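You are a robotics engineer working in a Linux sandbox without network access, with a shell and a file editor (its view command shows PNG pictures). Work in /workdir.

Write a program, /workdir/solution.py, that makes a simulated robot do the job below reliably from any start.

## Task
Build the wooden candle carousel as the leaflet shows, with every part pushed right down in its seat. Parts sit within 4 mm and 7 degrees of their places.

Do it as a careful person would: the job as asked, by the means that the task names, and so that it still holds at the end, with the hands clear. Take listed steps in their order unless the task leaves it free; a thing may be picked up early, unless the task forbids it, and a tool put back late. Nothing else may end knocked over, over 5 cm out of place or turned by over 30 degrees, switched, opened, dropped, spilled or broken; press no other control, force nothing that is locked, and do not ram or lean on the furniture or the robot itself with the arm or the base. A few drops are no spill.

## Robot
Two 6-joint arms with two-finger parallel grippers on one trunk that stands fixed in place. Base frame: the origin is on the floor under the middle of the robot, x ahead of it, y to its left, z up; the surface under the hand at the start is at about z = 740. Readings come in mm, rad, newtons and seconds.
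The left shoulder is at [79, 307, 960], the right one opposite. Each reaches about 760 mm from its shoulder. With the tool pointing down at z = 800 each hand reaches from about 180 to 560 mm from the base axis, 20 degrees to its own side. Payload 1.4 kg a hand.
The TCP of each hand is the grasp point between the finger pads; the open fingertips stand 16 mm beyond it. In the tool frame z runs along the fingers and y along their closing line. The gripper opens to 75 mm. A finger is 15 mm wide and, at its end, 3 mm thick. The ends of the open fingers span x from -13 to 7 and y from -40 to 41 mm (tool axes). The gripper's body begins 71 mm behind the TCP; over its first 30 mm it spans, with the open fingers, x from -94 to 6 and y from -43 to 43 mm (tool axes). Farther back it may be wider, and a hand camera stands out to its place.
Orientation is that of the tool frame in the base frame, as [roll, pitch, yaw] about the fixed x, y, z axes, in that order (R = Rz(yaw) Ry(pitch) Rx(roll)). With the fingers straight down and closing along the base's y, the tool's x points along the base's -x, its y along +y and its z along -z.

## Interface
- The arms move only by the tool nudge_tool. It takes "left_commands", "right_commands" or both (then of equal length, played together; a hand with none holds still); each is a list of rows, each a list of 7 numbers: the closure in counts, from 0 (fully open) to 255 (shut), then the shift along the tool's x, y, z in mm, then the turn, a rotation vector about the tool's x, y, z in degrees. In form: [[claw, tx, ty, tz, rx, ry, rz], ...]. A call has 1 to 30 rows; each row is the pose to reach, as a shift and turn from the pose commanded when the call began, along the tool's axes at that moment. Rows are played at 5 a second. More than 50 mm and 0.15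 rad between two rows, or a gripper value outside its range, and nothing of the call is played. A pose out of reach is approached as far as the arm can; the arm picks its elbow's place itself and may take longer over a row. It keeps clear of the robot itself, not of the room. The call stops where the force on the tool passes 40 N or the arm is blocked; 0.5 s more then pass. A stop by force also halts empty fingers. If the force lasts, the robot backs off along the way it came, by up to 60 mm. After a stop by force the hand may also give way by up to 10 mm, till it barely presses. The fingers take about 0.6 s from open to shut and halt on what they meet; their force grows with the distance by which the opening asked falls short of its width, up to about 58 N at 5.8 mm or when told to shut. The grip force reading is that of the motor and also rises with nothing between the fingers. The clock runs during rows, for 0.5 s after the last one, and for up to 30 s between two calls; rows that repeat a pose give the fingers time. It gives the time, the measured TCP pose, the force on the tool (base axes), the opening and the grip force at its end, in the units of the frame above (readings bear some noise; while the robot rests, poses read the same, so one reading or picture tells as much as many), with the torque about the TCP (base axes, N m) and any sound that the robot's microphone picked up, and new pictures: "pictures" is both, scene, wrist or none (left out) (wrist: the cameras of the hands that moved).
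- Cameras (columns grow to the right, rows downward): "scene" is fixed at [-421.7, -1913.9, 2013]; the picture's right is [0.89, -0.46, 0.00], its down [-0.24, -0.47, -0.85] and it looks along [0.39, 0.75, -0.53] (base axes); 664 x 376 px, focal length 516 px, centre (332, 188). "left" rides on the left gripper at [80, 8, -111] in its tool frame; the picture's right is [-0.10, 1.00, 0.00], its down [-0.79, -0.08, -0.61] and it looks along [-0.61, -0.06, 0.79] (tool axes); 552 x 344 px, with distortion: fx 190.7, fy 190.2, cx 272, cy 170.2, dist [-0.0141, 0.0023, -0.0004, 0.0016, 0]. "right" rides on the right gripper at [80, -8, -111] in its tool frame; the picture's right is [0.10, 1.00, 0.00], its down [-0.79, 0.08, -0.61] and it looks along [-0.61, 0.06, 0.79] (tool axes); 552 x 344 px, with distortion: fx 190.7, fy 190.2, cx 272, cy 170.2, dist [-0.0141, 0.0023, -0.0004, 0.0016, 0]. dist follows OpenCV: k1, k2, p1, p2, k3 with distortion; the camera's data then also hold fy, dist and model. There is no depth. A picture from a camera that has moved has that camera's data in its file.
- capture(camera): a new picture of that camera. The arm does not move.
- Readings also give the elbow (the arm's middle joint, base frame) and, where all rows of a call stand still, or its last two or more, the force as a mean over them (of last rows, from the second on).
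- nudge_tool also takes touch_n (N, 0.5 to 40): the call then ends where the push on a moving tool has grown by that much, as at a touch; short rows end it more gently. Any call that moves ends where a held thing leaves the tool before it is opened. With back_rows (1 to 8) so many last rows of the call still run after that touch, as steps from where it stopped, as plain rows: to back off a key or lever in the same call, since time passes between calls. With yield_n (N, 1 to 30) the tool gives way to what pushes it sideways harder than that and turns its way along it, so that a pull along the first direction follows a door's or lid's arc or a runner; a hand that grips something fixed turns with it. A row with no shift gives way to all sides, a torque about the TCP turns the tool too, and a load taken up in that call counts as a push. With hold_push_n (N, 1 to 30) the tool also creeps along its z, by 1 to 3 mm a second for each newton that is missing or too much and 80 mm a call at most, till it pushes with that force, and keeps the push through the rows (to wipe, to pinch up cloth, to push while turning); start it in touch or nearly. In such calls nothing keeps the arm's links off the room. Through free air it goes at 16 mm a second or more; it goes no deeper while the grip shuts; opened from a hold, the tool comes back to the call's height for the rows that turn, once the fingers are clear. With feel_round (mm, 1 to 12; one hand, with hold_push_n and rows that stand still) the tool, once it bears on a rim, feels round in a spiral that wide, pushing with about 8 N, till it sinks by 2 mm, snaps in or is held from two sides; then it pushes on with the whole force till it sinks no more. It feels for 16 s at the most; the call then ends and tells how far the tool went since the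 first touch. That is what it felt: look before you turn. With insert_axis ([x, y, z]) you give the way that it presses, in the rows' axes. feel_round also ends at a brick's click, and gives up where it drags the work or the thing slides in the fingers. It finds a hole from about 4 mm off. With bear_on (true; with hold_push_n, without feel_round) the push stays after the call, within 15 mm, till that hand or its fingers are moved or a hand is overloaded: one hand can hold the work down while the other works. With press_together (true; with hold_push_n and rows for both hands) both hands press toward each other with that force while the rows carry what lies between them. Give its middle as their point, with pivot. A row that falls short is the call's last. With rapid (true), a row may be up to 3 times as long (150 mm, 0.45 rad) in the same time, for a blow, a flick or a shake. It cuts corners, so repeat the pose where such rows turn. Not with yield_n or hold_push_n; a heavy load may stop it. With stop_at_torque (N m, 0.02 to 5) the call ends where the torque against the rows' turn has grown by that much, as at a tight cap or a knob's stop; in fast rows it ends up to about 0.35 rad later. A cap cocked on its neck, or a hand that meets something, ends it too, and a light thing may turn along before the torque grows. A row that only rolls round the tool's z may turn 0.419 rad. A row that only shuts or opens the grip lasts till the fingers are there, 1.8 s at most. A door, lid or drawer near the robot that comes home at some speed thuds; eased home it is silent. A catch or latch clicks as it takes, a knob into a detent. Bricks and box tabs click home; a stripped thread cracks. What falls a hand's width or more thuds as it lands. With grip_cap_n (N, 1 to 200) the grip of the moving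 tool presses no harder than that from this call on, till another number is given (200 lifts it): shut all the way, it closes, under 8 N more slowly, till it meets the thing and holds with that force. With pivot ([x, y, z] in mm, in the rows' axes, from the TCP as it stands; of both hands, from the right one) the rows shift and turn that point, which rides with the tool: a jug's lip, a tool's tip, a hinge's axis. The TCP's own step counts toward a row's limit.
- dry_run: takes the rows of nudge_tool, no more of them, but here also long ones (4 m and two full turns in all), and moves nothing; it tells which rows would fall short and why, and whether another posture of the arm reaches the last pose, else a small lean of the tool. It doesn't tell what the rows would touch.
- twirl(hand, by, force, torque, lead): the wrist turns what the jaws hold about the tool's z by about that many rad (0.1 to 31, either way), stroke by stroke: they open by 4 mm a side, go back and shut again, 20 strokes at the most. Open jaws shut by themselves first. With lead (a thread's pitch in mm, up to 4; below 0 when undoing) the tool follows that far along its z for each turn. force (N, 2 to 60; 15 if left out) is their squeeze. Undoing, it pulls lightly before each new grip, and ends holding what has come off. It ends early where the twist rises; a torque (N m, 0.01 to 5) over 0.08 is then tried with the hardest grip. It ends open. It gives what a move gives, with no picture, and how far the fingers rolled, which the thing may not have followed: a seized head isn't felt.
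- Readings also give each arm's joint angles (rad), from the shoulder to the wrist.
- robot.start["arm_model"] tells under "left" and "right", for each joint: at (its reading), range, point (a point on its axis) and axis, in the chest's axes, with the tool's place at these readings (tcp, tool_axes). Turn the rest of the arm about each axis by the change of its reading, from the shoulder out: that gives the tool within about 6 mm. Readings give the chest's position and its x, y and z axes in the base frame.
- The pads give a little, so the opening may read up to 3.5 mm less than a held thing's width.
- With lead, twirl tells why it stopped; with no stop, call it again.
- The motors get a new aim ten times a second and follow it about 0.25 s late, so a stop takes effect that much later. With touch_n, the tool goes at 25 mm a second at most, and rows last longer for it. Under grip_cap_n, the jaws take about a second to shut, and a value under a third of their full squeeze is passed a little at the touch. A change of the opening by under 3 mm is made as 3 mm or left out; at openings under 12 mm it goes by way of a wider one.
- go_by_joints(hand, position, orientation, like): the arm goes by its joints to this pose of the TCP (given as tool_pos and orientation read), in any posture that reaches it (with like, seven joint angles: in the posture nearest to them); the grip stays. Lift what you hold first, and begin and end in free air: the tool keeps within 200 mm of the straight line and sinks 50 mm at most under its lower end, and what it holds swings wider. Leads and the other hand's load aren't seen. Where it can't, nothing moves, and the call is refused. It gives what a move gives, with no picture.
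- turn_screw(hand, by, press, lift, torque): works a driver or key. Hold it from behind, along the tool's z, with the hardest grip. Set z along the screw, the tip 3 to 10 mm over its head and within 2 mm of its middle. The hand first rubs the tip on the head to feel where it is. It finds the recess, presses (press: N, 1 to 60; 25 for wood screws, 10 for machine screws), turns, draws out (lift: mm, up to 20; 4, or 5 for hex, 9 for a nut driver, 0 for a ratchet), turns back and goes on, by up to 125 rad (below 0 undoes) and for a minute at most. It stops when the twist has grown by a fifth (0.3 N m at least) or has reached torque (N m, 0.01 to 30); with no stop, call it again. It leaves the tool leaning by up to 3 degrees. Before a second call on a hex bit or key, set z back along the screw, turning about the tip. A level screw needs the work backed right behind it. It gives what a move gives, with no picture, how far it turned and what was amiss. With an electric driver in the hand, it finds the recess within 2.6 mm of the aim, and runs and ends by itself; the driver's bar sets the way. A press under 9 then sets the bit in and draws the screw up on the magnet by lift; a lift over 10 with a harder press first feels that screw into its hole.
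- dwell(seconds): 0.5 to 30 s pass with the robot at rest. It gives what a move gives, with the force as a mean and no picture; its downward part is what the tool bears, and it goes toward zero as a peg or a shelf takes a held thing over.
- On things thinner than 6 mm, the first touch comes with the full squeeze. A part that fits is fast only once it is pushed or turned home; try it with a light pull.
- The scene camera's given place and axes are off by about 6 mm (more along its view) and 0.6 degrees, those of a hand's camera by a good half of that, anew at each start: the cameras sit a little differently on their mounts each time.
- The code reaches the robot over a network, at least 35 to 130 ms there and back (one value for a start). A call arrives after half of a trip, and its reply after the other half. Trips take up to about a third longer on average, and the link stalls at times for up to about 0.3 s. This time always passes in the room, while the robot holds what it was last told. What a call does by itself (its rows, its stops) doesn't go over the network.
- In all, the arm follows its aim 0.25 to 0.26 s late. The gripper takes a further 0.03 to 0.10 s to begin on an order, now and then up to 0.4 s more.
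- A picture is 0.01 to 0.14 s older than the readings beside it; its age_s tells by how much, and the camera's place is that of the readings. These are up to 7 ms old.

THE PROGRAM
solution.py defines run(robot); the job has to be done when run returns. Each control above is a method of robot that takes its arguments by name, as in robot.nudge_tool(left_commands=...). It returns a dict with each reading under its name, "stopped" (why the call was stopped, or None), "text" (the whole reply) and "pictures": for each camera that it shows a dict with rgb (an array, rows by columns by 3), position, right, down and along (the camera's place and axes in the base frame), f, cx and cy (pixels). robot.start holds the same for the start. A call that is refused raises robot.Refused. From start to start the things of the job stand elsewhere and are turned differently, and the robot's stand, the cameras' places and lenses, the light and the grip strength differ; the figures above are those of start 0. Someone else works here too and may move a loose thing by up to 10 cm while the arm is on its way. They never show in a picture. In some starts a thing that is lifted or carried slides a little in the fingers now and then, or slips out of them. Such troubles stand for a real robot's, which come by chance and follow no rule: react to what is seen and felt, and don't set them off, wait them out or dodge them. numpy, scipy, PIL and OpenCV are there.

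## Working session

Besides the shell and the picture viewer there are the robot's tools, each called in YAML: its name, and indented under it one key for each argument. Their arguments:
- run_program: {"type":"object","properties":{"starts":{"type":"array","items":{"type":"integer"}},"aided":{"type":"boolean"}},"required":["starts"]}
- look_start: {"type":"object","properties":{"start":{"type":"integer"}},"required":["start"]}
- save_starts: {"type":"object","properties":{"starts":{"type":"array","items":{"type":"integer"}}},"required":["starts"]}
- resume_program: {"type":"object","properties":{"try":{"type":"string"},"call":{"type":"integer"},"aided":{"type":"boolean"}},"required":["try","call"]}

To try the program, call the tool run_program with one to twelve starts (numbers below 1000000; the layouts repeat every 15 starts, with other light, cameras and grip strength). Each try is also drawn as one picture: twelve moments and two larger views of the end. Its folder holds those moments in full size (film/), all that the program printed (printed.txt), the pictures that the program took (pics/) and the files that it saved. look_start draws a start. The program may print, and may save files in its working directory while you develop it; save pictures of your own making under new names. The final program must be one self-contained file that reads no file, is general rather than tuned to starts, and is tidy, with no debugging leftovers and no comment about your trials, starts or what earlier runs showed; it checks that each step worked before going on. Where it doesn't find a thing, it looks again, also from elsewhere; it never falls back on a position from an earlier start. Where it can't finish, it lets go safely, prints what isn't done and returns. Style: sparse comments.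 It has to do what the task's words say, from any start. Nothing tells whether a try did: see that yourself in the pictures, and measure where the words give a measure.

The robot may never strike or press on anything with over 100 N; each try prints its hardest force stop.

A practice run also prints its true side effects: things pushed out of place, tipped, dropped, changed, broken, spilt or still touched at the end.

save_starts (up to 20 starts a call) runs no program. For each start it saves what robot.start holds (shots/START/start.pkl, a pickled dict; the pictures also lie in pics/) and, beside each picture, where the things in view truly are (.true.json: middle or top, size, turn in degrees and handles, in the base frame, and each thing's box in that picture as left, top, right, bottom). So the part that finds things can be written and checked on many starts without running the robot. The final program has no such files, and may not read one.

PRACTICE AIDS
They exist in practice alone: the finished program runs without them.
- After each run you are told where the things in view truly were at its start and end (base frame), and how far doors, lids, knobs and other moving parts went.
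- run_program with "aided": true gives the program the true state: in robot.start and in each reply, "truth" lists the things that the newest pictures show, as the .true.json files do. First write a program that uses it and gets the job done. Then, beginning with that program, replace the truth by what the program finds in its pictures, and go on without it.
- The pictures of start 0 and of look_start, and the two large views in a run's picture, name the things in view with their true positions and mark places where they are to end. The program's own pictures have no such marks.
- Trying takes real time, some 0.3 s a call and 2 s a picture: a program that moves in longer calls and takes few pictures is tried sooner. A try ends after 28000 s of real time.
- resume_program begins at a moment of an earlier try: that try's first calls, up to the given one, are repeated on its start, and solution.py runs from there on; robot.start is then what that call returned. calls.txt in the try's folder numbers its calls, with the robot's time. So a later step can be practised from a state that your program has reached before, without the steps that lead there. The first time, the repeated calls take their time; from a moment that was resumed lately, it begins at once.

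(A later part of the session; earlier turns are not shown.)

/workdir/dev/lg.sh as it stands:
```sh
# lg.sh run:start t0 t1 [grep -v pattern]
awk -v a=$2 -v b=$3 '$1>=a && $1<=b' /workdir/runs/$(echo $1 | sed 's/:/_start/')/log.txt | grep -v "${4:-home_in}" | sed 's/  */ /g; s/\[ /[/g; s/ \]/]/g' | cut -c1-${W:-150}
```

View /workdir/v/a.png

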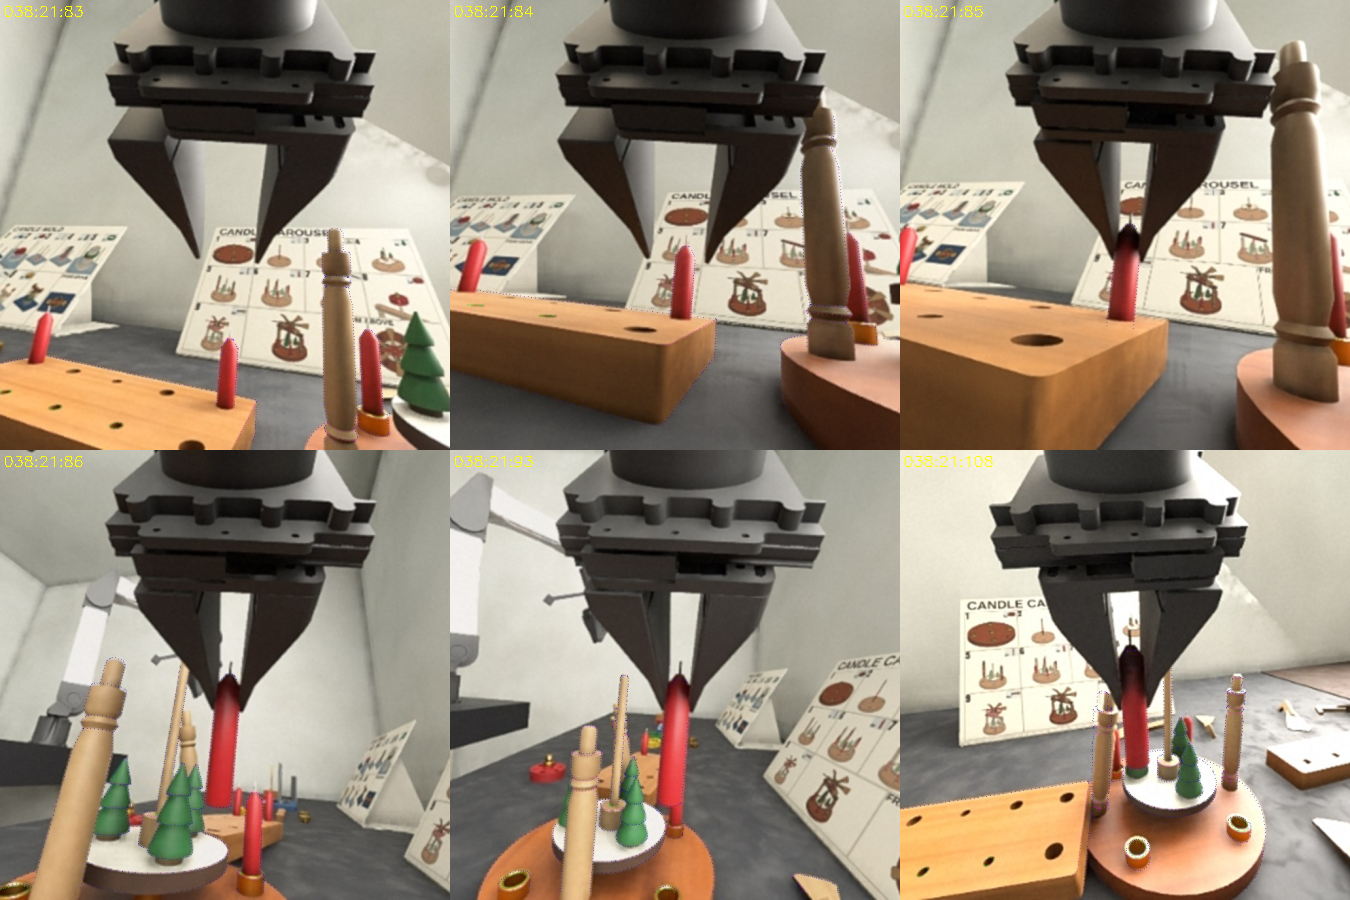

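```bash
cd /workdir; W=170 sh dev/lg.sh 038:27 1200 1820 'home_in\|homed\|  seen\|## ck\|at grasp\|lookout\|resync\|sunk' | head -170
```

```text
1207.4 see#147 v251 boar 0.44 vane 0.49
1207.4 direct right c1.1 w9 at [12. 0. 16.] tilt 32->30 from [271. -549. 753.] to [355. -175. 928.]
1207.4 grasp vane right c1.1 w9 at [12. 0. 16.] tilt 32->30 from [271. -549. 753.] to [355. -175. 928.]
1214.3 see#148 v252 boar 0.70 vane 0.55
1216.2 see#149 v253 boar 0.61 vane 0.49
1226.2 width 9.2 of 9.5
1227.8 see#150 v254 vane* 0.57
1227.8 in hand [-0.5 -0.3 1. -0.4 -0.2 0.2] 9.2
1227.8 seat vane [354.6 -175.1 928.] 0.0
1232.5 see#151 v255 vane* 0.70 cros 0.70 hub 0.72
1241.3 see#152 v256,257 base 0.66 vane* 0.75 hub 0.56
1246.1 see#153 v258,259 base 0.73 vane* 0.76 hub 0.56
1250.4 see#154 v260,261 base 0.70 vane* 0.76 hub 0.57
1250.4 entered? [-0.5 0.4 -7.] [-0.2 1.7 1.3] Fz -0.0 w 9.2
1252.9 pressed [-0.1 -0. -0.4] [0.1 0. 0.] Fz 4.8 w 9.2
1253.8 see#155 v262,263 base 0.68 vane* 0.78 hub 0.56
1253.8 eased [-0.8 0.5 0.8] [2.1 -2. 2.6] Fz 0.2 w 9.2
1258.2 see#156 v264,265 base 0.72 hub 0.58 vane 0.50
1258.2 released [0.1 -0.1 0.2] [3.3 2.4 0.8] Fz -2.8 w 27.1
1258.2 direct none
1258.2 spun none
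1258.2 fetch right c3.9 w16 at [20. -6. 13.] tilt 8->19 from [297. -412. 753.] to [332. -382. 754.]
1258.2 grasp vane right c3.9 w16 at [20. -6. 13.] tilt 8->19 from [297. -412. 753.] to [332. -382. 754.]
1274.3 see#157 v266 boar 0.64 vane 0.75
1276.3 see#158 v267 boar 0.50 vane 0.73
1283.4 width 15.0 of 15.7
1285.0 see#159 v268 vane* 0.55
1285.0 in hand [-1.6 0.4 -0.6 0.6 -0.4 0.9] 15.0
1285.0 set down vane [331.9 -382.2 754.5] -3.7
1291.6 see#160 v269 boar 0.64 vane* 0.56
1300.0 see#161 v270 boar 0.55 vane 0.61
1300.0 direct right c1.3 w9 at [9. 0. 13.] tilt 32->29 from [327. -380. 755.] to [344. -156. 928.]
1300.0 grasp vane right c1.3 w9 at [9. 0. 13.] tilt 32->29 from [327. -380. 755.] to [344. -156. 928.]
1304.3 see#162 v271 boar 0.71 vane 0.63
1305.9 see#163 v272 boar 0.56 vane 0.58
1319.7 width 9.2 of 9.5
1321.3 see#164 v273 vane* 0.55
1321.3 in hand [-0.8 -0.3 -1.4 1.6 2.7 0.1] 9.2
1321.3 seat vane [343.7 -156.5 927.5] 0.7
1329.3 see#165 v274 base 0.76 vane* 0.71 cros 0.76 hub 0.71 vane 0.66
1337.0 see#166 v275,276 base 0.75 vane* 0.71 hub 0.56 vane 0.58
1342.7 see#167 v277,278 base 0.74 vane* 0.69 hub 0.57 vane 0.60
1347.1 see#168 v279,280 base 0.73 vane* 0.63 hub 0.56 vane 0.55
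1347.1 entered? [-0.1 -0.1 -7.5] [-0.9 1.8 -0.8] Fz -0.0 w 9.2
1349.3 pressed [1.5 -1. 0.1] [0.2 -0.3 0.] Fz 4.8 w 9.2
1350.3 see#169 v281,282 base 0.74 vane* 0.65 hub 0.55 vane 0.58
1350.3 eased [0.3 -0.6 0.4] [1.7 0.5 -0.2] Fz 0.1 w 9.2
1354.6 see#170 v283,284 base 0.73 hub 0.56 vane 0.67 vane 0.58
1354.6 released [0.4 -0.7 0.2] [-1.9 0.9 0.4] Fz -3.5 w 27.0
1354.6 direct none
1354.6 spun none
1354.6 fetch right c6.0 w13 at [16. -11. 6.] tilt 30->44 from [400. -650. 745.] to [483. -432. 758.]
1354.6 grasp vane right c6.0 w13 at [16. -11. 6.] tilt 30->44 from [400. -650. 745.] to [483. -432. 758.]
1370.3 see#171 v285 boar 0.62 vane 0.61
1372.0 see#172 v286 boar 0.56 vane 0.60
1383.8 width 12.0 of 12.7
1385.4 see#173 v287 vane* 0.61
1385.4 in hand [-0.2 -0.6 -0.3 0.5 -0.3 -1.2] 12.0
1385.4 set down vane [482.7 -432.4 758.5] -3.5
1389.0 see#174 v288 boar 0.88 vane* 0.60
1397.1 see#175 v289 boar 0.87 vane 0.62 vane 0.51
1397.1 direct right c1.3 w9 at [9. 0. 13.] tilt 32->30 from [478. -436. 756.] to [347. -192. 928.]
1397.1 grasp vane right c1.3 w9 at [9. 0. 13.] tilt 32->30 from [478. -436. 756.] to [347. -192. 928.]
1402.5 see#176 v290 boar 0.72 vane 0.62 vane 0.55
1404.6 see#177 v291 boar 0.63 vane 0.55 vane 0.53
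1418.4 width 9.2 of 9.5
1420.0 see#178 v292 vane* 0.66
1420.0 in hand [1.3 -0.3 -0.1 0.3 -0.5 0.7] 9.2
1420.0 seat vane [346.7 -192. 928.2] 0.5
1424.5 see#179 v293 vane* 0.62 cros 0.37 hub 0.57 vane 0.65 vane 0.66
1435.0 see#180 v294,295 base 0.68 vane* 0.64 hub 0.52 vane 0.77 vane 0.71
1445.5 see#181 v296,297 base 0.67 vane* 0.66 hub 0.52 vane 0.80 vane 0.67
1452.9 see#182 v298,299 base 0.68 vane* 0.65 hub 0.49 vane 0.77 vane 0.68
1452.9 entered? [-0.1 -0.8 -8.] [-1.5 2.3 0.2] Fz 0.1 w 9.2
1455.1 pressed [1.4 1.1 -0.5] [-0. -0.2 -0.2] Fz 4.9 w 9.2
1456.1 see#183 v300,301 base 0.69 vane* 0.76 hub 0.47 vane 0.77 vane 0.69
1456.1 eased [0.2 0.5 0.] [-1.8 -1. -0.7] Fz 0.2 w 9.2
1460.4 see#184 v302,303 base 0.69 hub 0.52 vane 0.56 vane 0.78 vane 0.68
1460.4 released [0.7 0.7 0.7] [3. 1.4 -1.3] Fz -2.7 w 27.1
1460.4 direct none
1460.4 spun none
1460.4 fetch right c5.2 w16 at [16. -10. 12.] tilt 26->30 from [642. -434. 753.] to [508. -356. 754.]
1460.4 grasp vane right c5.2 w16 at [16. -10. 12.] tilt 26->30 from [642. -434. 753.] to [508. -356. 754.]
1477.2 see#185 v304 boar 0.68 vane 0.57 vane 0.49
1479.2 see#186 v305 boar 0.58 vane 0.56 vane 0.58
1493.0 width 14.7 of 15.7
1494.5 see#187 v306 vane* 0.52
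1494.5 in hand [-0.5 -0.4 0.2 -0.1 0.1 0.1] 14.7
1494.5 set down vane [508.3 -355.6 754.5] -3.9
1499.0 see#188 v307 boar 0.84 vane* 0.62
1507.3 see#189 v308 boar 0.78 vane 0.59
1507.3 direct right c3.4 w9 at [10. 0. 14.] tilt 31->25 from [504. -357. 754.] to [325. -158. 929.]
1507.3 grasp vane right c3.4 w9 at [10. 0. 14.] tilt 31->25 from [504. -357. 754.] to [325. -158. 929.]
1512.6 see#190 v309 boar 0.63 vane 0.01
1512.6 look for vane [543.5 -373.4 747.3]
1512.6 found 0 0.64 [545.9 -292.1 749.9]
1512.6 see#191 v309 vane 0.64
1512.6 TROUBLE Trouble('a thing had to be looked for')
1516.3 direct none
1516.3 spun none
1516.3 fetch left c4.2 w9 at [5. 0. 14.] tilt 47->47 from [494. -119. 753.] to [534. 114. 754.]
1516.3 grasp vane left c4.2 w9 at [5. 0. 14.] tilt 47->47 from [494. -119. 753.] to [534. 114. 754.]
1532.3 see#192 v310 base 0.63 vane 0.57 vane 0.81
1534.2 see#193 v311 base 0.57 vane 0.53 vane 0.80
1549.1 width 9.2 of 9.5
1550.7 see#194 v312 vane* 0.72
1550.7 in hand [-0.4 -0.2 -0.6 -0.4 -2.5 -0.1] 9.2
1550.7 set down vane [534.3 114.2 754.5] -3.7
1554.0 see#195 v313 rack 0.69 vane* 0.67
1562.1 see#196 v314 rack 0.49 vane 0.67
1562.1 direct none
1562.1 spun left c1.3 w9 at [6. 0. 15.] tilt 41->45 from [533. 115. 753.] to [346. -193. 927.]
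1562.1 grasp hub right c3.1 w14 at [-3. 0. 43.] tilt 18->21 from [335. -175. 913.] to [335. -175. 913.]
1572.2 see#197 v315 cros 0.76 pill 0.53 pill 0.51 turn 0.70 hub 0.65 vane 0.67 vane 0.50 vane 0.53 tree 0.76 tree 0.74
1574.5 see#198 v316 base 0.76 cros 0.76 pill 0.51 pill 0.58 turn 0.71 hub 0.57 vane 0.70 vane 0.49 vane 0.50 tree 0.74 tree 0.74
1584.9 width 14.1 of 13.8
1591.8 see#199 v317 base 0.80 hub 0.65 vane 0.67 vane 0.60 vane 0.62
1591.8 spun 55 [0.5 -0.8 0.7 0.5 0.2 53.5]
1591.8 direct left c2.6 w9 at [6. 0. 15.] tilt 41->47 from [533. 115. 753.] to [347. -192. 929.]
1591.8 grasp vane left c2.6 w9 at [6. 0. 15.] tilt 41->47 from [533. 115. 753.] to [347. -192. 929.]
1600.7 see#200 v318 rack 0.74 vane 0.59
1602.4 see#201 v319 rack 0.63 vane 0.63
1614.2 width 9.2 of 9.5
1615.8 see#202 v320 vane* 0.64
1615.8 in hand [-0.4 -0.2 -0.5 -1. -0.3 -0.7] 9.2
1615.8 seat vane [346.5 -192. 929.2] 0.7
1620.1 see#203 v321 vane* 0.72 hub 0.46 vane 0.71
1626.1 see#204 v322,323 base 0.65 vane* 0.57 hub 0.50 vane 0.67 vane 0.68 vane 0.70
1636.8 see#205 v324,325 base 0.63 vane* 0.54 hub 0.43 vane 0.68 vane 0.70 vane 0.69
1639.4 see#206 v326,327 base 0.63 vane* 0.50 hub 0.43 vane 0.69 vane 0.69 vane 0.71
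1644.8 see#207 v328,329 base 0.64 vane* 0.48 hub 0.42 vane 0.67 vane 0.72 vane 0.71
1644.8 entered? [-0.4 -0.4 -6.5] [1.2 0.4 -1.4] Fz 0.2 w 9.0
1647.3 pressed [-0.1 1.8 -1.3] [0.2 -0. 0.1] Fz 3.3 w 9.0
1648.2 see#208 v330,331 base 0.65 vane* 0.51 hub 0.42 vane 0.59 vane 0.58 vane 0.66
1648.2 eased [-0.6 0.6 0.1] [-1.8 -1.2 0.4] Fz 0.1 w 9.0
1652.9 see#209 v332,333 base 0.63 hub 0.44 vane 0.53 vane 0.65 vane 0.73 vane 0.61
1652.9 released [0.2 0.5 0.3] [2.6 1.2 -0.5] Fz -1.5 w 27.0
1652.9 direct none
1652.9 spun none
1652.9 fetch right c35.4 w8 at [-3. 0. -16.] tilt 27->58 from [509. -270. 752.] to [451. -235. 780.]
1652.9 grasp vane right c35.4 w8 at [-3. 0. -16.] tilt 27->58 from [509. -270. 752.] to [451. -235. 780.]
1662.3 NOWAY 24 right [265. -277. 930. 501. -252. 799.] f [30. 20.4] b [30. 11.3] l [128.6 199.8] h None slack [42.4 37.2]
1662.3 NOWAY 10 right [265. -277. 930. 501. -252. 799.] f [30. 20.4] b [30. 11.3] l [128.6 199.8] h None slack [42.4 37.2]
1662.3 TROUBLE Trouble('no free way')
1665.1 direct none
1665.1 spun none
1665.1 fetch right c34.2 w9 at [-2. 0. -14.] tilt 21->58 from [509. -270. 752.] to [316. -524. 780.]
1665.1 grasp vane right c34.2 w9 at [-2. 0. -14.] tilt 21->58 from [509. -270. 752.] to [316. -524. 780.]
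1665.1 NOWAY 24 right [265. -277. 930. 505. -254. 798.] f [30. 17.6] b [30. 8.8] l [128.6 193.7] h None slack [42.4 26.7]
1665.1 NOWAY 10 right [265. -277. 930. 505. -254. 798.] f [30. 17.6] b [30. 8.8] l [128.6 193.7] h None slack [42.4 26.7]
1665.1 TROUBLE Trouble('no free way')
1669.8 direct none
1669.8 spun none
1669.8 fetch right c33.5 w8 at [-3. 0. -16.] tilt 27->58 from [509. -270. 752.] to [328. -522. 780.]
1669.8 grasp vane right c33.5 w8 at [-3. 0. -16.] tilt 27->58 from [509. -270. 752.] to [328. -522. 780.]
1669.8 NOWAY 24 right [265. -277. 930. 501. -252. 799.] f [30. 20.4] b [30. 11.3] l [128.6 199.8] h None slack [42.4 37.2]
1669.8 NOWAY 10 right [265. -277. 930. 501. -252. 799.] f [30. 20.4] b [30. 11.3] l [128.6 199.8] h None slack [42.4 37.2]
1669.8 TROUBLE Trouble('no free way')
1674.3 direct none
1674.3 spun none
1674.3 fetch right c34.9 w9 at [-2. 0. -14.] tilt 21->58 from [509. -270. 752.] to [459. -266. 780.]
1674.3 grasp vane right c34.9 w9 at [-2. 0. -14.] tilt 21->58 from [509. -270. 752.] to [459. -266. 780.]
1674.3 NOWAY 24 right [265. -277. 930. 505. -254. 798.] f [30. 17.6] b [30. 8.8] l [128.6 193.7] h None slack [42.4 26.7]
1674.3 NOWAY 10 right [265. -277. 930. 505. -254. 798.] f [30. 17.6] b [30. 8.8] l [128.6 193.7] h None slack [42.4 26.7]
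1674.3 TROUBLE Trouble('no free way')
1678.7 direct none
1678.7 spun none
1678.7 fetch right c34.3 w9 at [-2. 0. -14.] tilt 21->58 from [509. -270. 752.] to [319. -571. 780.]
1678.7 grasp vane right c34.3 w9 at [-2. 0. -14.] tilt 21->58 from [509. -270. 752.] to [319. -571. 780.]
1678.7 NOWAY 24 right [265. -277. 930. 505. -254. 798.] f [30. 17.6] b [30. 8.8] l [128.6 193.7] h None slack [42.4 26.7]
```

```bash
cd /workdir; cat src/66_look.py src/80_job.py
```

```text
# ---------------------------------------------------------------- keeping things in sight

IN_HAND = np.array([2.5, 0.5, 2.5, 0.05, 0.15, 0.05])
SWAY = {HUB: (3, 3, 1, 0.025, 0.025, 0.08), TURNTABLE: (0.8, 0.8, 0.7, 0.02, 0.02, 0.08), CROSSBAR: (3, 3, 0.5, 0.01, 0.01, 0.02),
        SPINDLE: (0, 0, 0, 0.012, 0.012, 0), PILLAR: (0, 0, 0, 0.015, 0.015, 0), VANE: (0.5, 0.5, 0.5, 0.02, 0.02, 0.04)}
MOST_LEAN = {SPINDLE: 0.021, PILLAR: 0.03}
CLEARLY_SEEN = {VANE: 0.48, CROSSBAR: 0.48, HUB: 0.45}


def sway(thing):
    """How far a thing may shift and turn unnoticed in its holder, and about which of its points."""
    part = thing.part
    if isinstance(thing.holder, Arm):
        return IN_HAND, inv(thing.local)[:3, 3]
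    if thing.holder is None:
        return (np.array([4, 4, 2.5, 0.15, 0.15, 0.07]) if part is VANE else leeway(part) * [1, 1, 1, 1, 1, part.turns or thing.lies]), part.middle
    return np.array(SWAY.get(part, (0.5, 0.5, 0.5, 0.02, 0.02, 0))), None


def is_between_pads(thing):
    pads = np.array([(x, 0, z) for x in (-10, -3, 4) for z in range(-16, 17, 4)])
    return thing.part.distance(apply(inv(thing.local), pads)).min() < 1


def is_alike(part, A, B):
    """Whether the part fills much the same room at both places."""
    return part.distance(apply(inv(A) @ B, part.corners)).max() < 3.5


class Watcher(Mover):
    """Keeps the world in step with the pictures."""

    def rate(self, views, things):
        """The share of the things' edges that the views bear out, how many they show, and the fit."""
        _, seen, fit = self.world.fit(things, views)
        return agreement(seen.reshape(1, -1, 2))[0] * EASE.get(things[0].part, 1), seen[..., 0].sum(), fit

    def track(self, views, thing, spread, about, starts):
        """Searches about these places in its holder for one that suits the thing and its riders better."""
        world, arm = self.world, views[-1].chain
        group = [thing] + [t for t in world.things if t.holder is thing and thing.part not in WHEELS][:6]
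        best = self.rate(views, group)[0] + 0.03, thing.local, world.P.copy()
        world.loosen(thing, spread, about)
        for start in starts:
            thing.local = start
            J = np.kron(np.eye(2), arm.place[:3, :3]) @ world.relative(thing, arm)[1]
            doubt = J @ world.P @ J.T + np.diag(PICTURE_AGE[:6] ** 2)
            T = search([t.body for t in group], views, world.bodies(group), doubt, solids=None if thing.holder else [])
            leap, far = offset(T, thing.place), ramp(norm(apply(T, thing.part.middle) - thing.middle), 6, 25)
            own_share = moved(start, world.P[thing.columns] @ J.T @ np.linalg.solve(doubt, leap))
            thing.local = start @ inv(thing.place) @ T if thing.seat is None else own_share
            score = self.rate(views, group)[0]
            if score > 0.2 + 0.25 * far and (not isinstance(thing.holder, Arm) or is_between_pads(thing)):
                merit = score - min(0.002 * leap @ np.linalg.solve(doubt, leap), 0.1)
                best = max(best, (merit, thing.local, world.P), key=lambda b: b[0])
        _, thing.local, world.P = best

    def follow_turn(self, views, wheel):
        """Finds how far the turntable or the hub has turned, by its holes and its riders. Tells whether it has."""
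        group = [t for t in self.world.things if t.rides_on(wheel)]
        others, best = self.world.bodies(group), (0, 0)
        for middle in 0.26 * np.array([0, 1, -1, 2, -2, 3, -3, 4, -4]):
            T, angles = wheel.place @ turn(UP, middle), middle + np.linspace(-0.12, 0.12, 13)
            placed = [(t.part, T @ inv(wheel.place) @ t.place) for t in group]
            outlines = [Outline(view, *body, others + placed[:k] + placed[k + 1:], 1.5 if group[k] is wheel else 4, group[k] is wheel)
                        for view in views for k, body in enumerate(placed)]
            count = sum(len(o.P) for o in outlines)
            merit = likeness([o for o in outlines if len(o.P)], T, wheel.place @ turn(UP, angles), 0.7) * count / (count + 10)
            merit -= 0.1 * abs(angles) + 0.06 * ramp(abs(angles), 0.02, 0.1)
            if merit.max() > max(best[0], 0.3 if middle else 0.15):
                best = merit.max(), angles[merit.argmax()]
            if best[0] > 0.55:
                break
        #D if abs(best[1]) > 0.05: note("    turned", wheel.part.name, best[1] / DEG, best[0])
        if abs(best[1]) > 0.03:
            wheel.local = wheel.local @ turn(UP, best[1])
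            self.world.loosen(wheel, [0.3, 0.3, 0.3, 0.005, 0.005, 0.05])
            return True

    def see(self, views, things):
        """Takes in the views. Gives, for each thing in sight, the share of its edges that they bear out."""
        scores = {}
        for thing in sorted(things, key=lambda t: (len(t.holders), -t.part.radius)):
            spread, about = sway(thing)
            restless = thing.seat is not None and thing.part in (*WHEELS, SPINDLE, CROSSBAR, PILLAR)
            self.world.loosen(thing, spread * (0.3 if restless and thing.part is not PILLAR else 0.1), about)
            score, shown, fit = self.rate(views, [thing])
            if shown < 25 or any(scores.get(h, 1) < h.least for h in thing.holders):
                continue
            held = isinstance(thing.holder, Arm)
            for wider, limit in ((1, 1 if held else 0.5 + 0.15 * restless), (3, 0.4 * (held or restless) + 0.3 * (thing.holder is None))):
                if score < limit:
                    self.track(views, thing, spread * wider, about, [thing.local])
                    score, shown, fit = self.rate(views, [thing])
            if score > 0.25:
                self.world.update(*fit)
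                if thing.holder is None:
                    self.world.ground(thing)
                if restless and thing.part in MOST_LEAN:
                    self.world.confine(thing, MOST_LEAN[thing.part])
                if restless and thing.part in WHEELS and self.follow_turn(views, thing):
                    score, shown, fit = self.rate(views, [thing])
                    self.world.update(*fit)
            if score > 0.25 or shown > 40:
                scores[thing] = score
        #D self.seen(views, scores)
        return scores

    def check(self, arm, point, focus=None):
        """Looks at all things about the point, and finds again what isn't there."""
        if self.has_lost(arm):
            raise Trouble("the thing has left the hand")
        things = [t for t in self.world.things if norm((t.middle - point)[:2]) < t.part.radius + 90 or t is focus or t.holder is arm]
        views, posture = [arm.view()], [a.q for a in self.arms]
        scores = self.see(views, things)
        strict = CLEARLY_SEEN.get(focus and focus.part, 0.3) * bool(focus and focus.holder is None) / LEAST_SEEN
        lost = [t for t in scores if scores[t] < t.least * max(strict * (t is focus), 1)]
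        gone = focus in scores and focus.part is VANE and focus.holder is None and self.turn_over(focus, views, scores[focus])
        for thing in [] if gone else lost:
            if not isinstance(thing.holder, Arm) and thing in self.world.things:
                thing.least *= 0.6
                gone |= self.look_for(thing, list(views), [t for t in lost if t.holder is None])
        if gone or any(norm(a.q - q) > 0.01 for a, q in zip(self.arms, posture)):
            raise Trouble("a thing had to be looked for")
        return scores

    def turn_over(self, vane, views, score):
        """A vane looks much the same upside down. Tells whether the views show it to lie the other way up."""
        T, others = vane.place @ UPSIDE_DOWN, self.world.bodies([vane])
        for drop in (0, TABLE - apply(T, VANE.corners)[:, 2].min()):
            twin, merit = examine(VANE, shifted(T, UP * drop), views, others, leeway(VANE))
            if merit - oddness(VANE, twin, others) > max(score + 0.06, 0.52):
                #D note("  turned over", round(score, 2), round(merit, 2))
                self.lay(vane, twin)
                return True
        return False

    def view_of(self, point, k, floor):
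        """A picture of the point from one of several sides."""
        arms = sorted(self.arms, key=lambda arm: norm(arm.points[0] - point))
        for arm in arms[::-1] if k % 3 == 0 else arms:
            T = self.viewpoint(arm, point, 0.6 * (-1) ** k, floor)
            if T is not None:
                with contextlib.suppress(Trouble):
                    self.travel(arm, T)
                    return arm.view()
        return self.arms[k % 2].view()

    def study(self, thing):
        """Looks at a loose thing from two sides."""
        thing.studied = True
        views = [self.view_of(thing.middle, k, TABLE + 110) for k in (1, 2)]
        self.track(views, thing, 1.5 * sway(thing)[0], sway(thing)[1], [thing.local] * 2)
        if self.see(views, [thing]).get(thing, 1) < 0.4:
            self.look_for(thing, views, reach=180)

    def look_for(self, thing, views, unsure=(), reach=130, fallen=False):
        """Finds a thing that isn't where it was thought to be, or else forgets it. Tells whether it had moved."""
        world, part, centre = self.world, thing.part, thing.middle
        group = [t for t in world.things if t.rides_on(thing)]
        floor = max(apply(t.place, t.part.corners)[:, 2].max() for t in group) + 50
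        shown = []
        #D note("look for", part.name, centre)
        for k, enough in enumerate((0.58, 0.52, 0.45, 0.38)):
            if k:
                views.append(self.view_of(centre, k, max(floor, TABLE + 110)))
                scores = {} if fallen else self.see(views[-1:], thing.holders + [thing])
                for holder in thing.holders:
                    if scores.get(holder, 1) < holder.least:
                        return self.look_for(holder, views, unsure)
                shown += [scores[t] for t in scores if t is thing]
                if scores.get(thing, 0) > enough - 0.15 * bool(thing.holder):
                    return False
            if views and (thing.holder is None or k > 1):
                known = world.bodies(group + list(unsure))
                relief = Relief(views, centre[:2] - reach - part.radius, centre[:2] + reach + part.radius)
                for body in known:
                    relief.erase(*body)
                for T, score in find(relief, part, 1, known, centre, reach):
                    #D note("  found", k, round(score, 2), apply(T, part.middle))
                    if score > 0.38 and thing.holder is None and is_alike(part, T, thing.place):
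                        return False
                    if score > enough:
                        if len(group) > 1 and T[:3, 0] @ thing.place[:3, 0] < 0:
                            T = T @ turn(UP, np.pi)
                        self.lay(thing, T)
                        self.see(views[-1:], group)
                        return True
        if thing.seat is not None and max(shown, default=1) > 0.17:
            return False
        #D note("  forgotten")
        world.things = [t for t in world.things if t not in group]
        return True

    def lay(self, thing, T):
        """Takes in that the thing lies here."""
        world, k = self.world, seat_at(thing.part, T, self.world.bodies())
        thing.seat, thing.holder, thing.local, thing.least = None, None, T, LEAST_SEEN
        world.put(thing, T, sway(thing)[0] * [1, 1, 0.6, 0.5, 0.5, 1])
        if k is not None:
            holder, step = world.things[k], STEP_OF[thing.part]
            world.put(thing, inv(holder.place) @ T, SEATED * [1, 1, 1, 1, 1, bool(thing.part.turns)], holder)
            if holder.part is step.holder:
                thing.seat = int(np.argmin([norm((seat - thing.local)[:3, 3]) for seat in step.seats]))
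        if len(world.clutter):
            near = cKDTree(apply(T, coarse(thing.part, 4))[:, :2]).query(world.clutter[:, :2], distance_upper_bound=15)[0] < 15
            world.clutter = world.clutter[~near | (world.clutter[:, 2] > TABLE + 45)]

    def take_stock(self, views):
        """Adds the parts of the kit that aren't yet known, and all else on the table as clutter."""
        world = self.world
        for part, T, _ in find_kit(views, world.bodies(), {p: count - len(world.all(p)) for p, count in KIT.items()}):
            self.lay(world.add(part, T), T)
        world.clutter = find_clutter(views, world.bodies())
        across = [t.middle[1] for t in world.things] + list(world.span)
        world.span = max(min(across), -620), min(max(across), 620)

    def search_table(self):
        """Looks over the whole table once more, from other places."""
        views = []
        for arm in self.arms:
            poses = moved(survey_poses(arm), RANDOM.normal(size=(len(SURVEY), 6)) * [20, 20, 5, 0.05, 0.05, 0.15])
            Q, slack = arm.solve(poses)
            for T in poses[(slack > 0.05) & (Room(self.world, arm, spacing=5).gaps(Q, arm.opening, self.held(arm)) > 15)]:
                with contextlib.suppress(Trouble):
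                    self.travel(arm, T)
                    views.append(arm.view())
        for thing in self.world.things[::-1]:
            if thing.holder is None and examine(*thing.body, views, self.world.bodies([thing]), leeway(thing.part))[1] < 0.25:
                self.world.things = [t for t in self.world.things if not t.rides_on(thing)]
        self.take_stock(views)


# ---------------------------------------------------------------- the job

GOOD, FAIR = 5, 9
PATIENCE = 30


class Job(Fitter):
    """Works through the leaflet."""

    def __init__(self, robot):
        arms = [Arm(robot, side) for side in SIDES]
        arms[0].other, arms[1].other = arms[::-1]
        super().__init__(arms, None)
        self.effort, self.given_up, self.settled = collections.Counter(), set(), False

    def start(self):
        views = survey(self.arms)
        for arm in self.arms:
            arm.cast = colour_cast([view for view in views if view.chain is arm])
        self.world = World(self.arms, calibrate(self.arms, views))
        self.take_stock(views)

    def loose(self, part):
        return [t for t in self.world.all(part) if t.seat is None]

    def burdens(self, thing):
        """The loose things that lie on this one."""
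        raised = inv(shifted(thing.place, np.outer([5, 12, 20, 30], UP)))
        return [t for t in self.world.things if t is not thing and t.seat is None and t.part not in (BASE, RACK, BOARD)
                and norm(t.middle - thing.middle) < t.part.radius + thing.part.radius + 30
                and thing.part.gap(apply(raised @ t.place, coarse(t.part, 2.5))).min() < 0]

    def any_way_round(self, step):
        """The part's seats for every turn of the turntable or hub that holds it."""
        base, = self.mounted(BASE)
        if step.holder is BASE:
            seats, cost = self.open_seats(step) if self.free_seats(step) else (step.seats[0] @ step.turns, np.zeros(len(step.turns)))
            return base.place @ seats, cost
        wheel = STEP_OF[step.holder]
        goals = ((base.place @ wheel.seats[0] @ wheel.turns[::2] @ step.seats[0])[:, None] @ step.turns[::2]).reshape(-1, 4, 4)
        return goals, np.zeros(len(goals))

    def best_of(self, things, planner, enough):
        """The cheapest plan for one of the things."""
        best = Plan(), None
        for thing in things:
            best = min(best, (planner(thing), thing), key=lambda b: b[0].cost + (b[1].failures * 1.5 if b[1] else 0))
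            if best[0].cost < enough:
                break
        return best

    def direct(self, step, things, goals, cost, ignored=()):
        return self.best_of(things, lambda t: carry_plan(self.rooms([t, *ignored]), t, goals, cost, step), GOOD - 1)

    def indirect(self, step, things, ignored=()):
        goals, cost = self.any_way_round(step)
        riders = self.mounted(step.part) if step.holder is not BASE else []
        return self.best_of(things, lambda t: fetch_plan(self.rooms([t, *ignored]), self.rooms([t, *ignored, *riders]), t, goals, cost), 12)

    def fetch(self, plan, thing):
        thing.failures += 0.5
        self.take(plan, thing)
        self.set_down(plan.arm, thing, plan)

    def clear_away(self, things):
        for thing in things:
            plan, _ = self.indirect(STEP_OF[thing.part], [thing])
            if plan.arm:
                return self.fetch(plan, thing) or True

    def advance(self, step):
        """Does the next thing that brings a part of this step nearer to its seat."""
        holder, = self.mounted(step.holder)
        loose = self.loose(step.part)
        for thing in loose:
            if self.entered_seat(thing, step) is not None:
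                plan = carry_plan(self.rooms([thing]), thing, thing.place[None], 0)
                if plan.arm:
                    self.take(plan, thing, 0)
                    return self.seat(thing, step)
        free = sorted((t for t in loose if not self.burdens(t)), key=lambda t: t.failures + t.middle[0] / 500)
        if not free and self.clear_away(self.burdens(loose[0])):
            return
        free = free or loose
        seats, cost = self.open_seats(step)
        plan, thing = self.direct(step, free, holder.place @ seats, cost)
        #D note("direct", show(plan, thing))
        riders = self.mounted(step.part) if step.holder is not BASE else []
        if plan.cost > GOOD and step.holder is not BASE:
            spun, _ = self.direct(step, free, *self.any_way_round(step), riders)
            #D note("spun", show(spun, _))
            if spun.cost < min(plan.cost - 2, FAIR):
                bearing = [np.arctan2(*(inv(holder.place) @ T)[1::-1, 3]) for T in [spun.goal, *holder.place @ seats]]
                angle = min(wrap(bearing[0] - np.array(bearing[1:])), key=abs)
                if abs(angle) > 0.15:
                    return self.spin(holder, holder if step.holder is HUB else self.mounted(SPINDLE)[0], angle)
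        if plan.cost > FAIR + 4 * (thing.failures if thing else 0):
            detour, other = self.indirect(step, free)
            #D note("fetch", show(detour, other))
            if detour.arm and detour.cost < plan.cost + 8:
                return self.fetch(detour, other)
        if plan.arm:
            thing.failures += 1
            self.take(plan, thing)
            return self.seat(thing, step)
        self.make_room(step, free)

    def make_room(self, step, things):
        """Where no grasp suits: looks closer, drags one of the things nearer or clears a neighbour away."""
        for thing in things:
            if not thing.studied:
                return self.study(thing)
        for thing in things:
            cost, *plan = self.drag_plan(thing)
            if cost < np.inf:
                return self.drag(thing, *plan)
        others = [t for t in self.world.things if t.seat is None and t.part in STEP_OF and 0 < norm(t.middle - things[0].middle) < 170]
        others = sorted(others, key=lambda t: norm(t.middle - things[0].middle))[:4]
        if not self.clear_away([t for t in others if self.indirect(step, things[:1], [t])[0].arm] or others[:2]):
            raise Trouble("no grasp")

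    def recover(self, step, trouble):
        """Gets both arms clear, and deals with what a hand holds or has lost."""
        for arm in self.arms:
            arm.sync()
        for arm in self.arms:
            thing = self.held(arm)
            if thing is None:
                if arm.claw == 255 and arm.opening > 2:
                    self.let_go(arm, opening_for(arm.opening))
                self.get_clear(arm)
            elif self.has_lost(arm) or self.see([arm.view()], [thing]).get(thing, 1) < 0.15 and arm.opening < 2.5:
                self.world.put(thing, shifted(thing.place, UP * (TABLE + 10 - thing.middle[2])), ON_TABLE)
                self.get_clear(arm)
                self.look_for(thing, [], reach=220, fallen=True)
            elif isinstance(trouble, Unfit) or thing.retries > 2 or not step or thing.part is not step.part or not self.mounted(BASE):
                thing.retries = 0
                self.get_clear(arm)
                self.set_down(arm, thing)
            else:
                thing.retries += 1
                self.seat(thing, step)

    def next_step(self):
        """The first step that isn't done and can be."""
        for step in STEPS:
            if step.part.name not in self.given_up and self.free_seats(step):
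                if all(part is step.part or part is BASE or not self.free_seats(STEP_OF[part]) for part in step.guides):
                    return step

    def inspect(self):
        """Looks from two sides whether all that was seated is still there."""
        for base in self.mounted(BASE):
            for arm in self.arms:
                T = self.viewpoint(arm, base.middle + UP * 90, 0, TABLE + 200)
                if T is not None:
                    self.travel(arm, T)
                    self.check(arm, base.middle)

    def build(self):
        trouble = None
        while True:
            step = self.next_step()
            stage = step and (step.part.name, len(self.free_seats(step)))
            self.effort[stage] += 1
            if self.effort[stage] > PATIENCE:
                if step is None:
                    return
                self.given_up.add(step.part.name)
                continue
            try:
                if trouble or any(map(self.held, self.arms)):
                    last, trouble = trouble, None
                    self.recover(step, last)
                elif step is None:
                    self.inspect()
                    if self.next_step() is None:
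                        return
                elif not self.mounted(BASE) or not self.loose(step.part):
                    self.effort[stage] += 4
                    self.search_table()
                elif step.part is SPINDLE and self.effort[stage] < 8 and not self.settled:
                    self.draw_near(*self.mounted(BASE))
                    self.settled = True
                else:
                    self.advance(step)
            except (Trouble, Stopped, ValueError, IndexError) as error:
                #D note("TROUBLE", repr(error) if not isinstance(error, (ValueError, IndexError)) else traceback.format_exc())
                trouble = error
            #D self.checkpoint()

    def put_down_anywhere(self, arm):
        """Lowers what the hand holds until it is about to touch, and lets go."""
        thing = self.held(arm)
        Q, slack = arm.solve(shifted(arm.place, np.outer(np.arange(0, 400, 4), -UP)))
        free = np.cumprod((self.room(arm).gaps(Q, arm.opening, thing) > 0) & (slack > 0.01)).sum()
        if free:
            arm.move(list(Q[:free]))
        self.world.hand_over(thing, None)
        self.let_go(arm, opening_for(thing.width))

    def finish(self):
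        """Takes the hands clear and tells what isn't done."""
        for arm in self.arms * 2:
            with contextlib.suppress(Trouble, Stopped):
                if self.held(arm):
                    self.put_down_anywhere(arm)
                self.get_clear(arm)
                self.park(arm)
        missing = [f"{step.part.name} ({len(self.free_seats(step))})" for step in STEPS if self.free_seats(step)]
        print("Not done: " + ", ".join(missing) if missing else "The carousel is built.")


def run(robot):
    job = Job(robot)
    try:
        job.start()
    except Stopped as error:
        return print("Nothing is done: the arms can't look over the table:", error)
    try:
        job.build()
    finally:
        job.finish()
```

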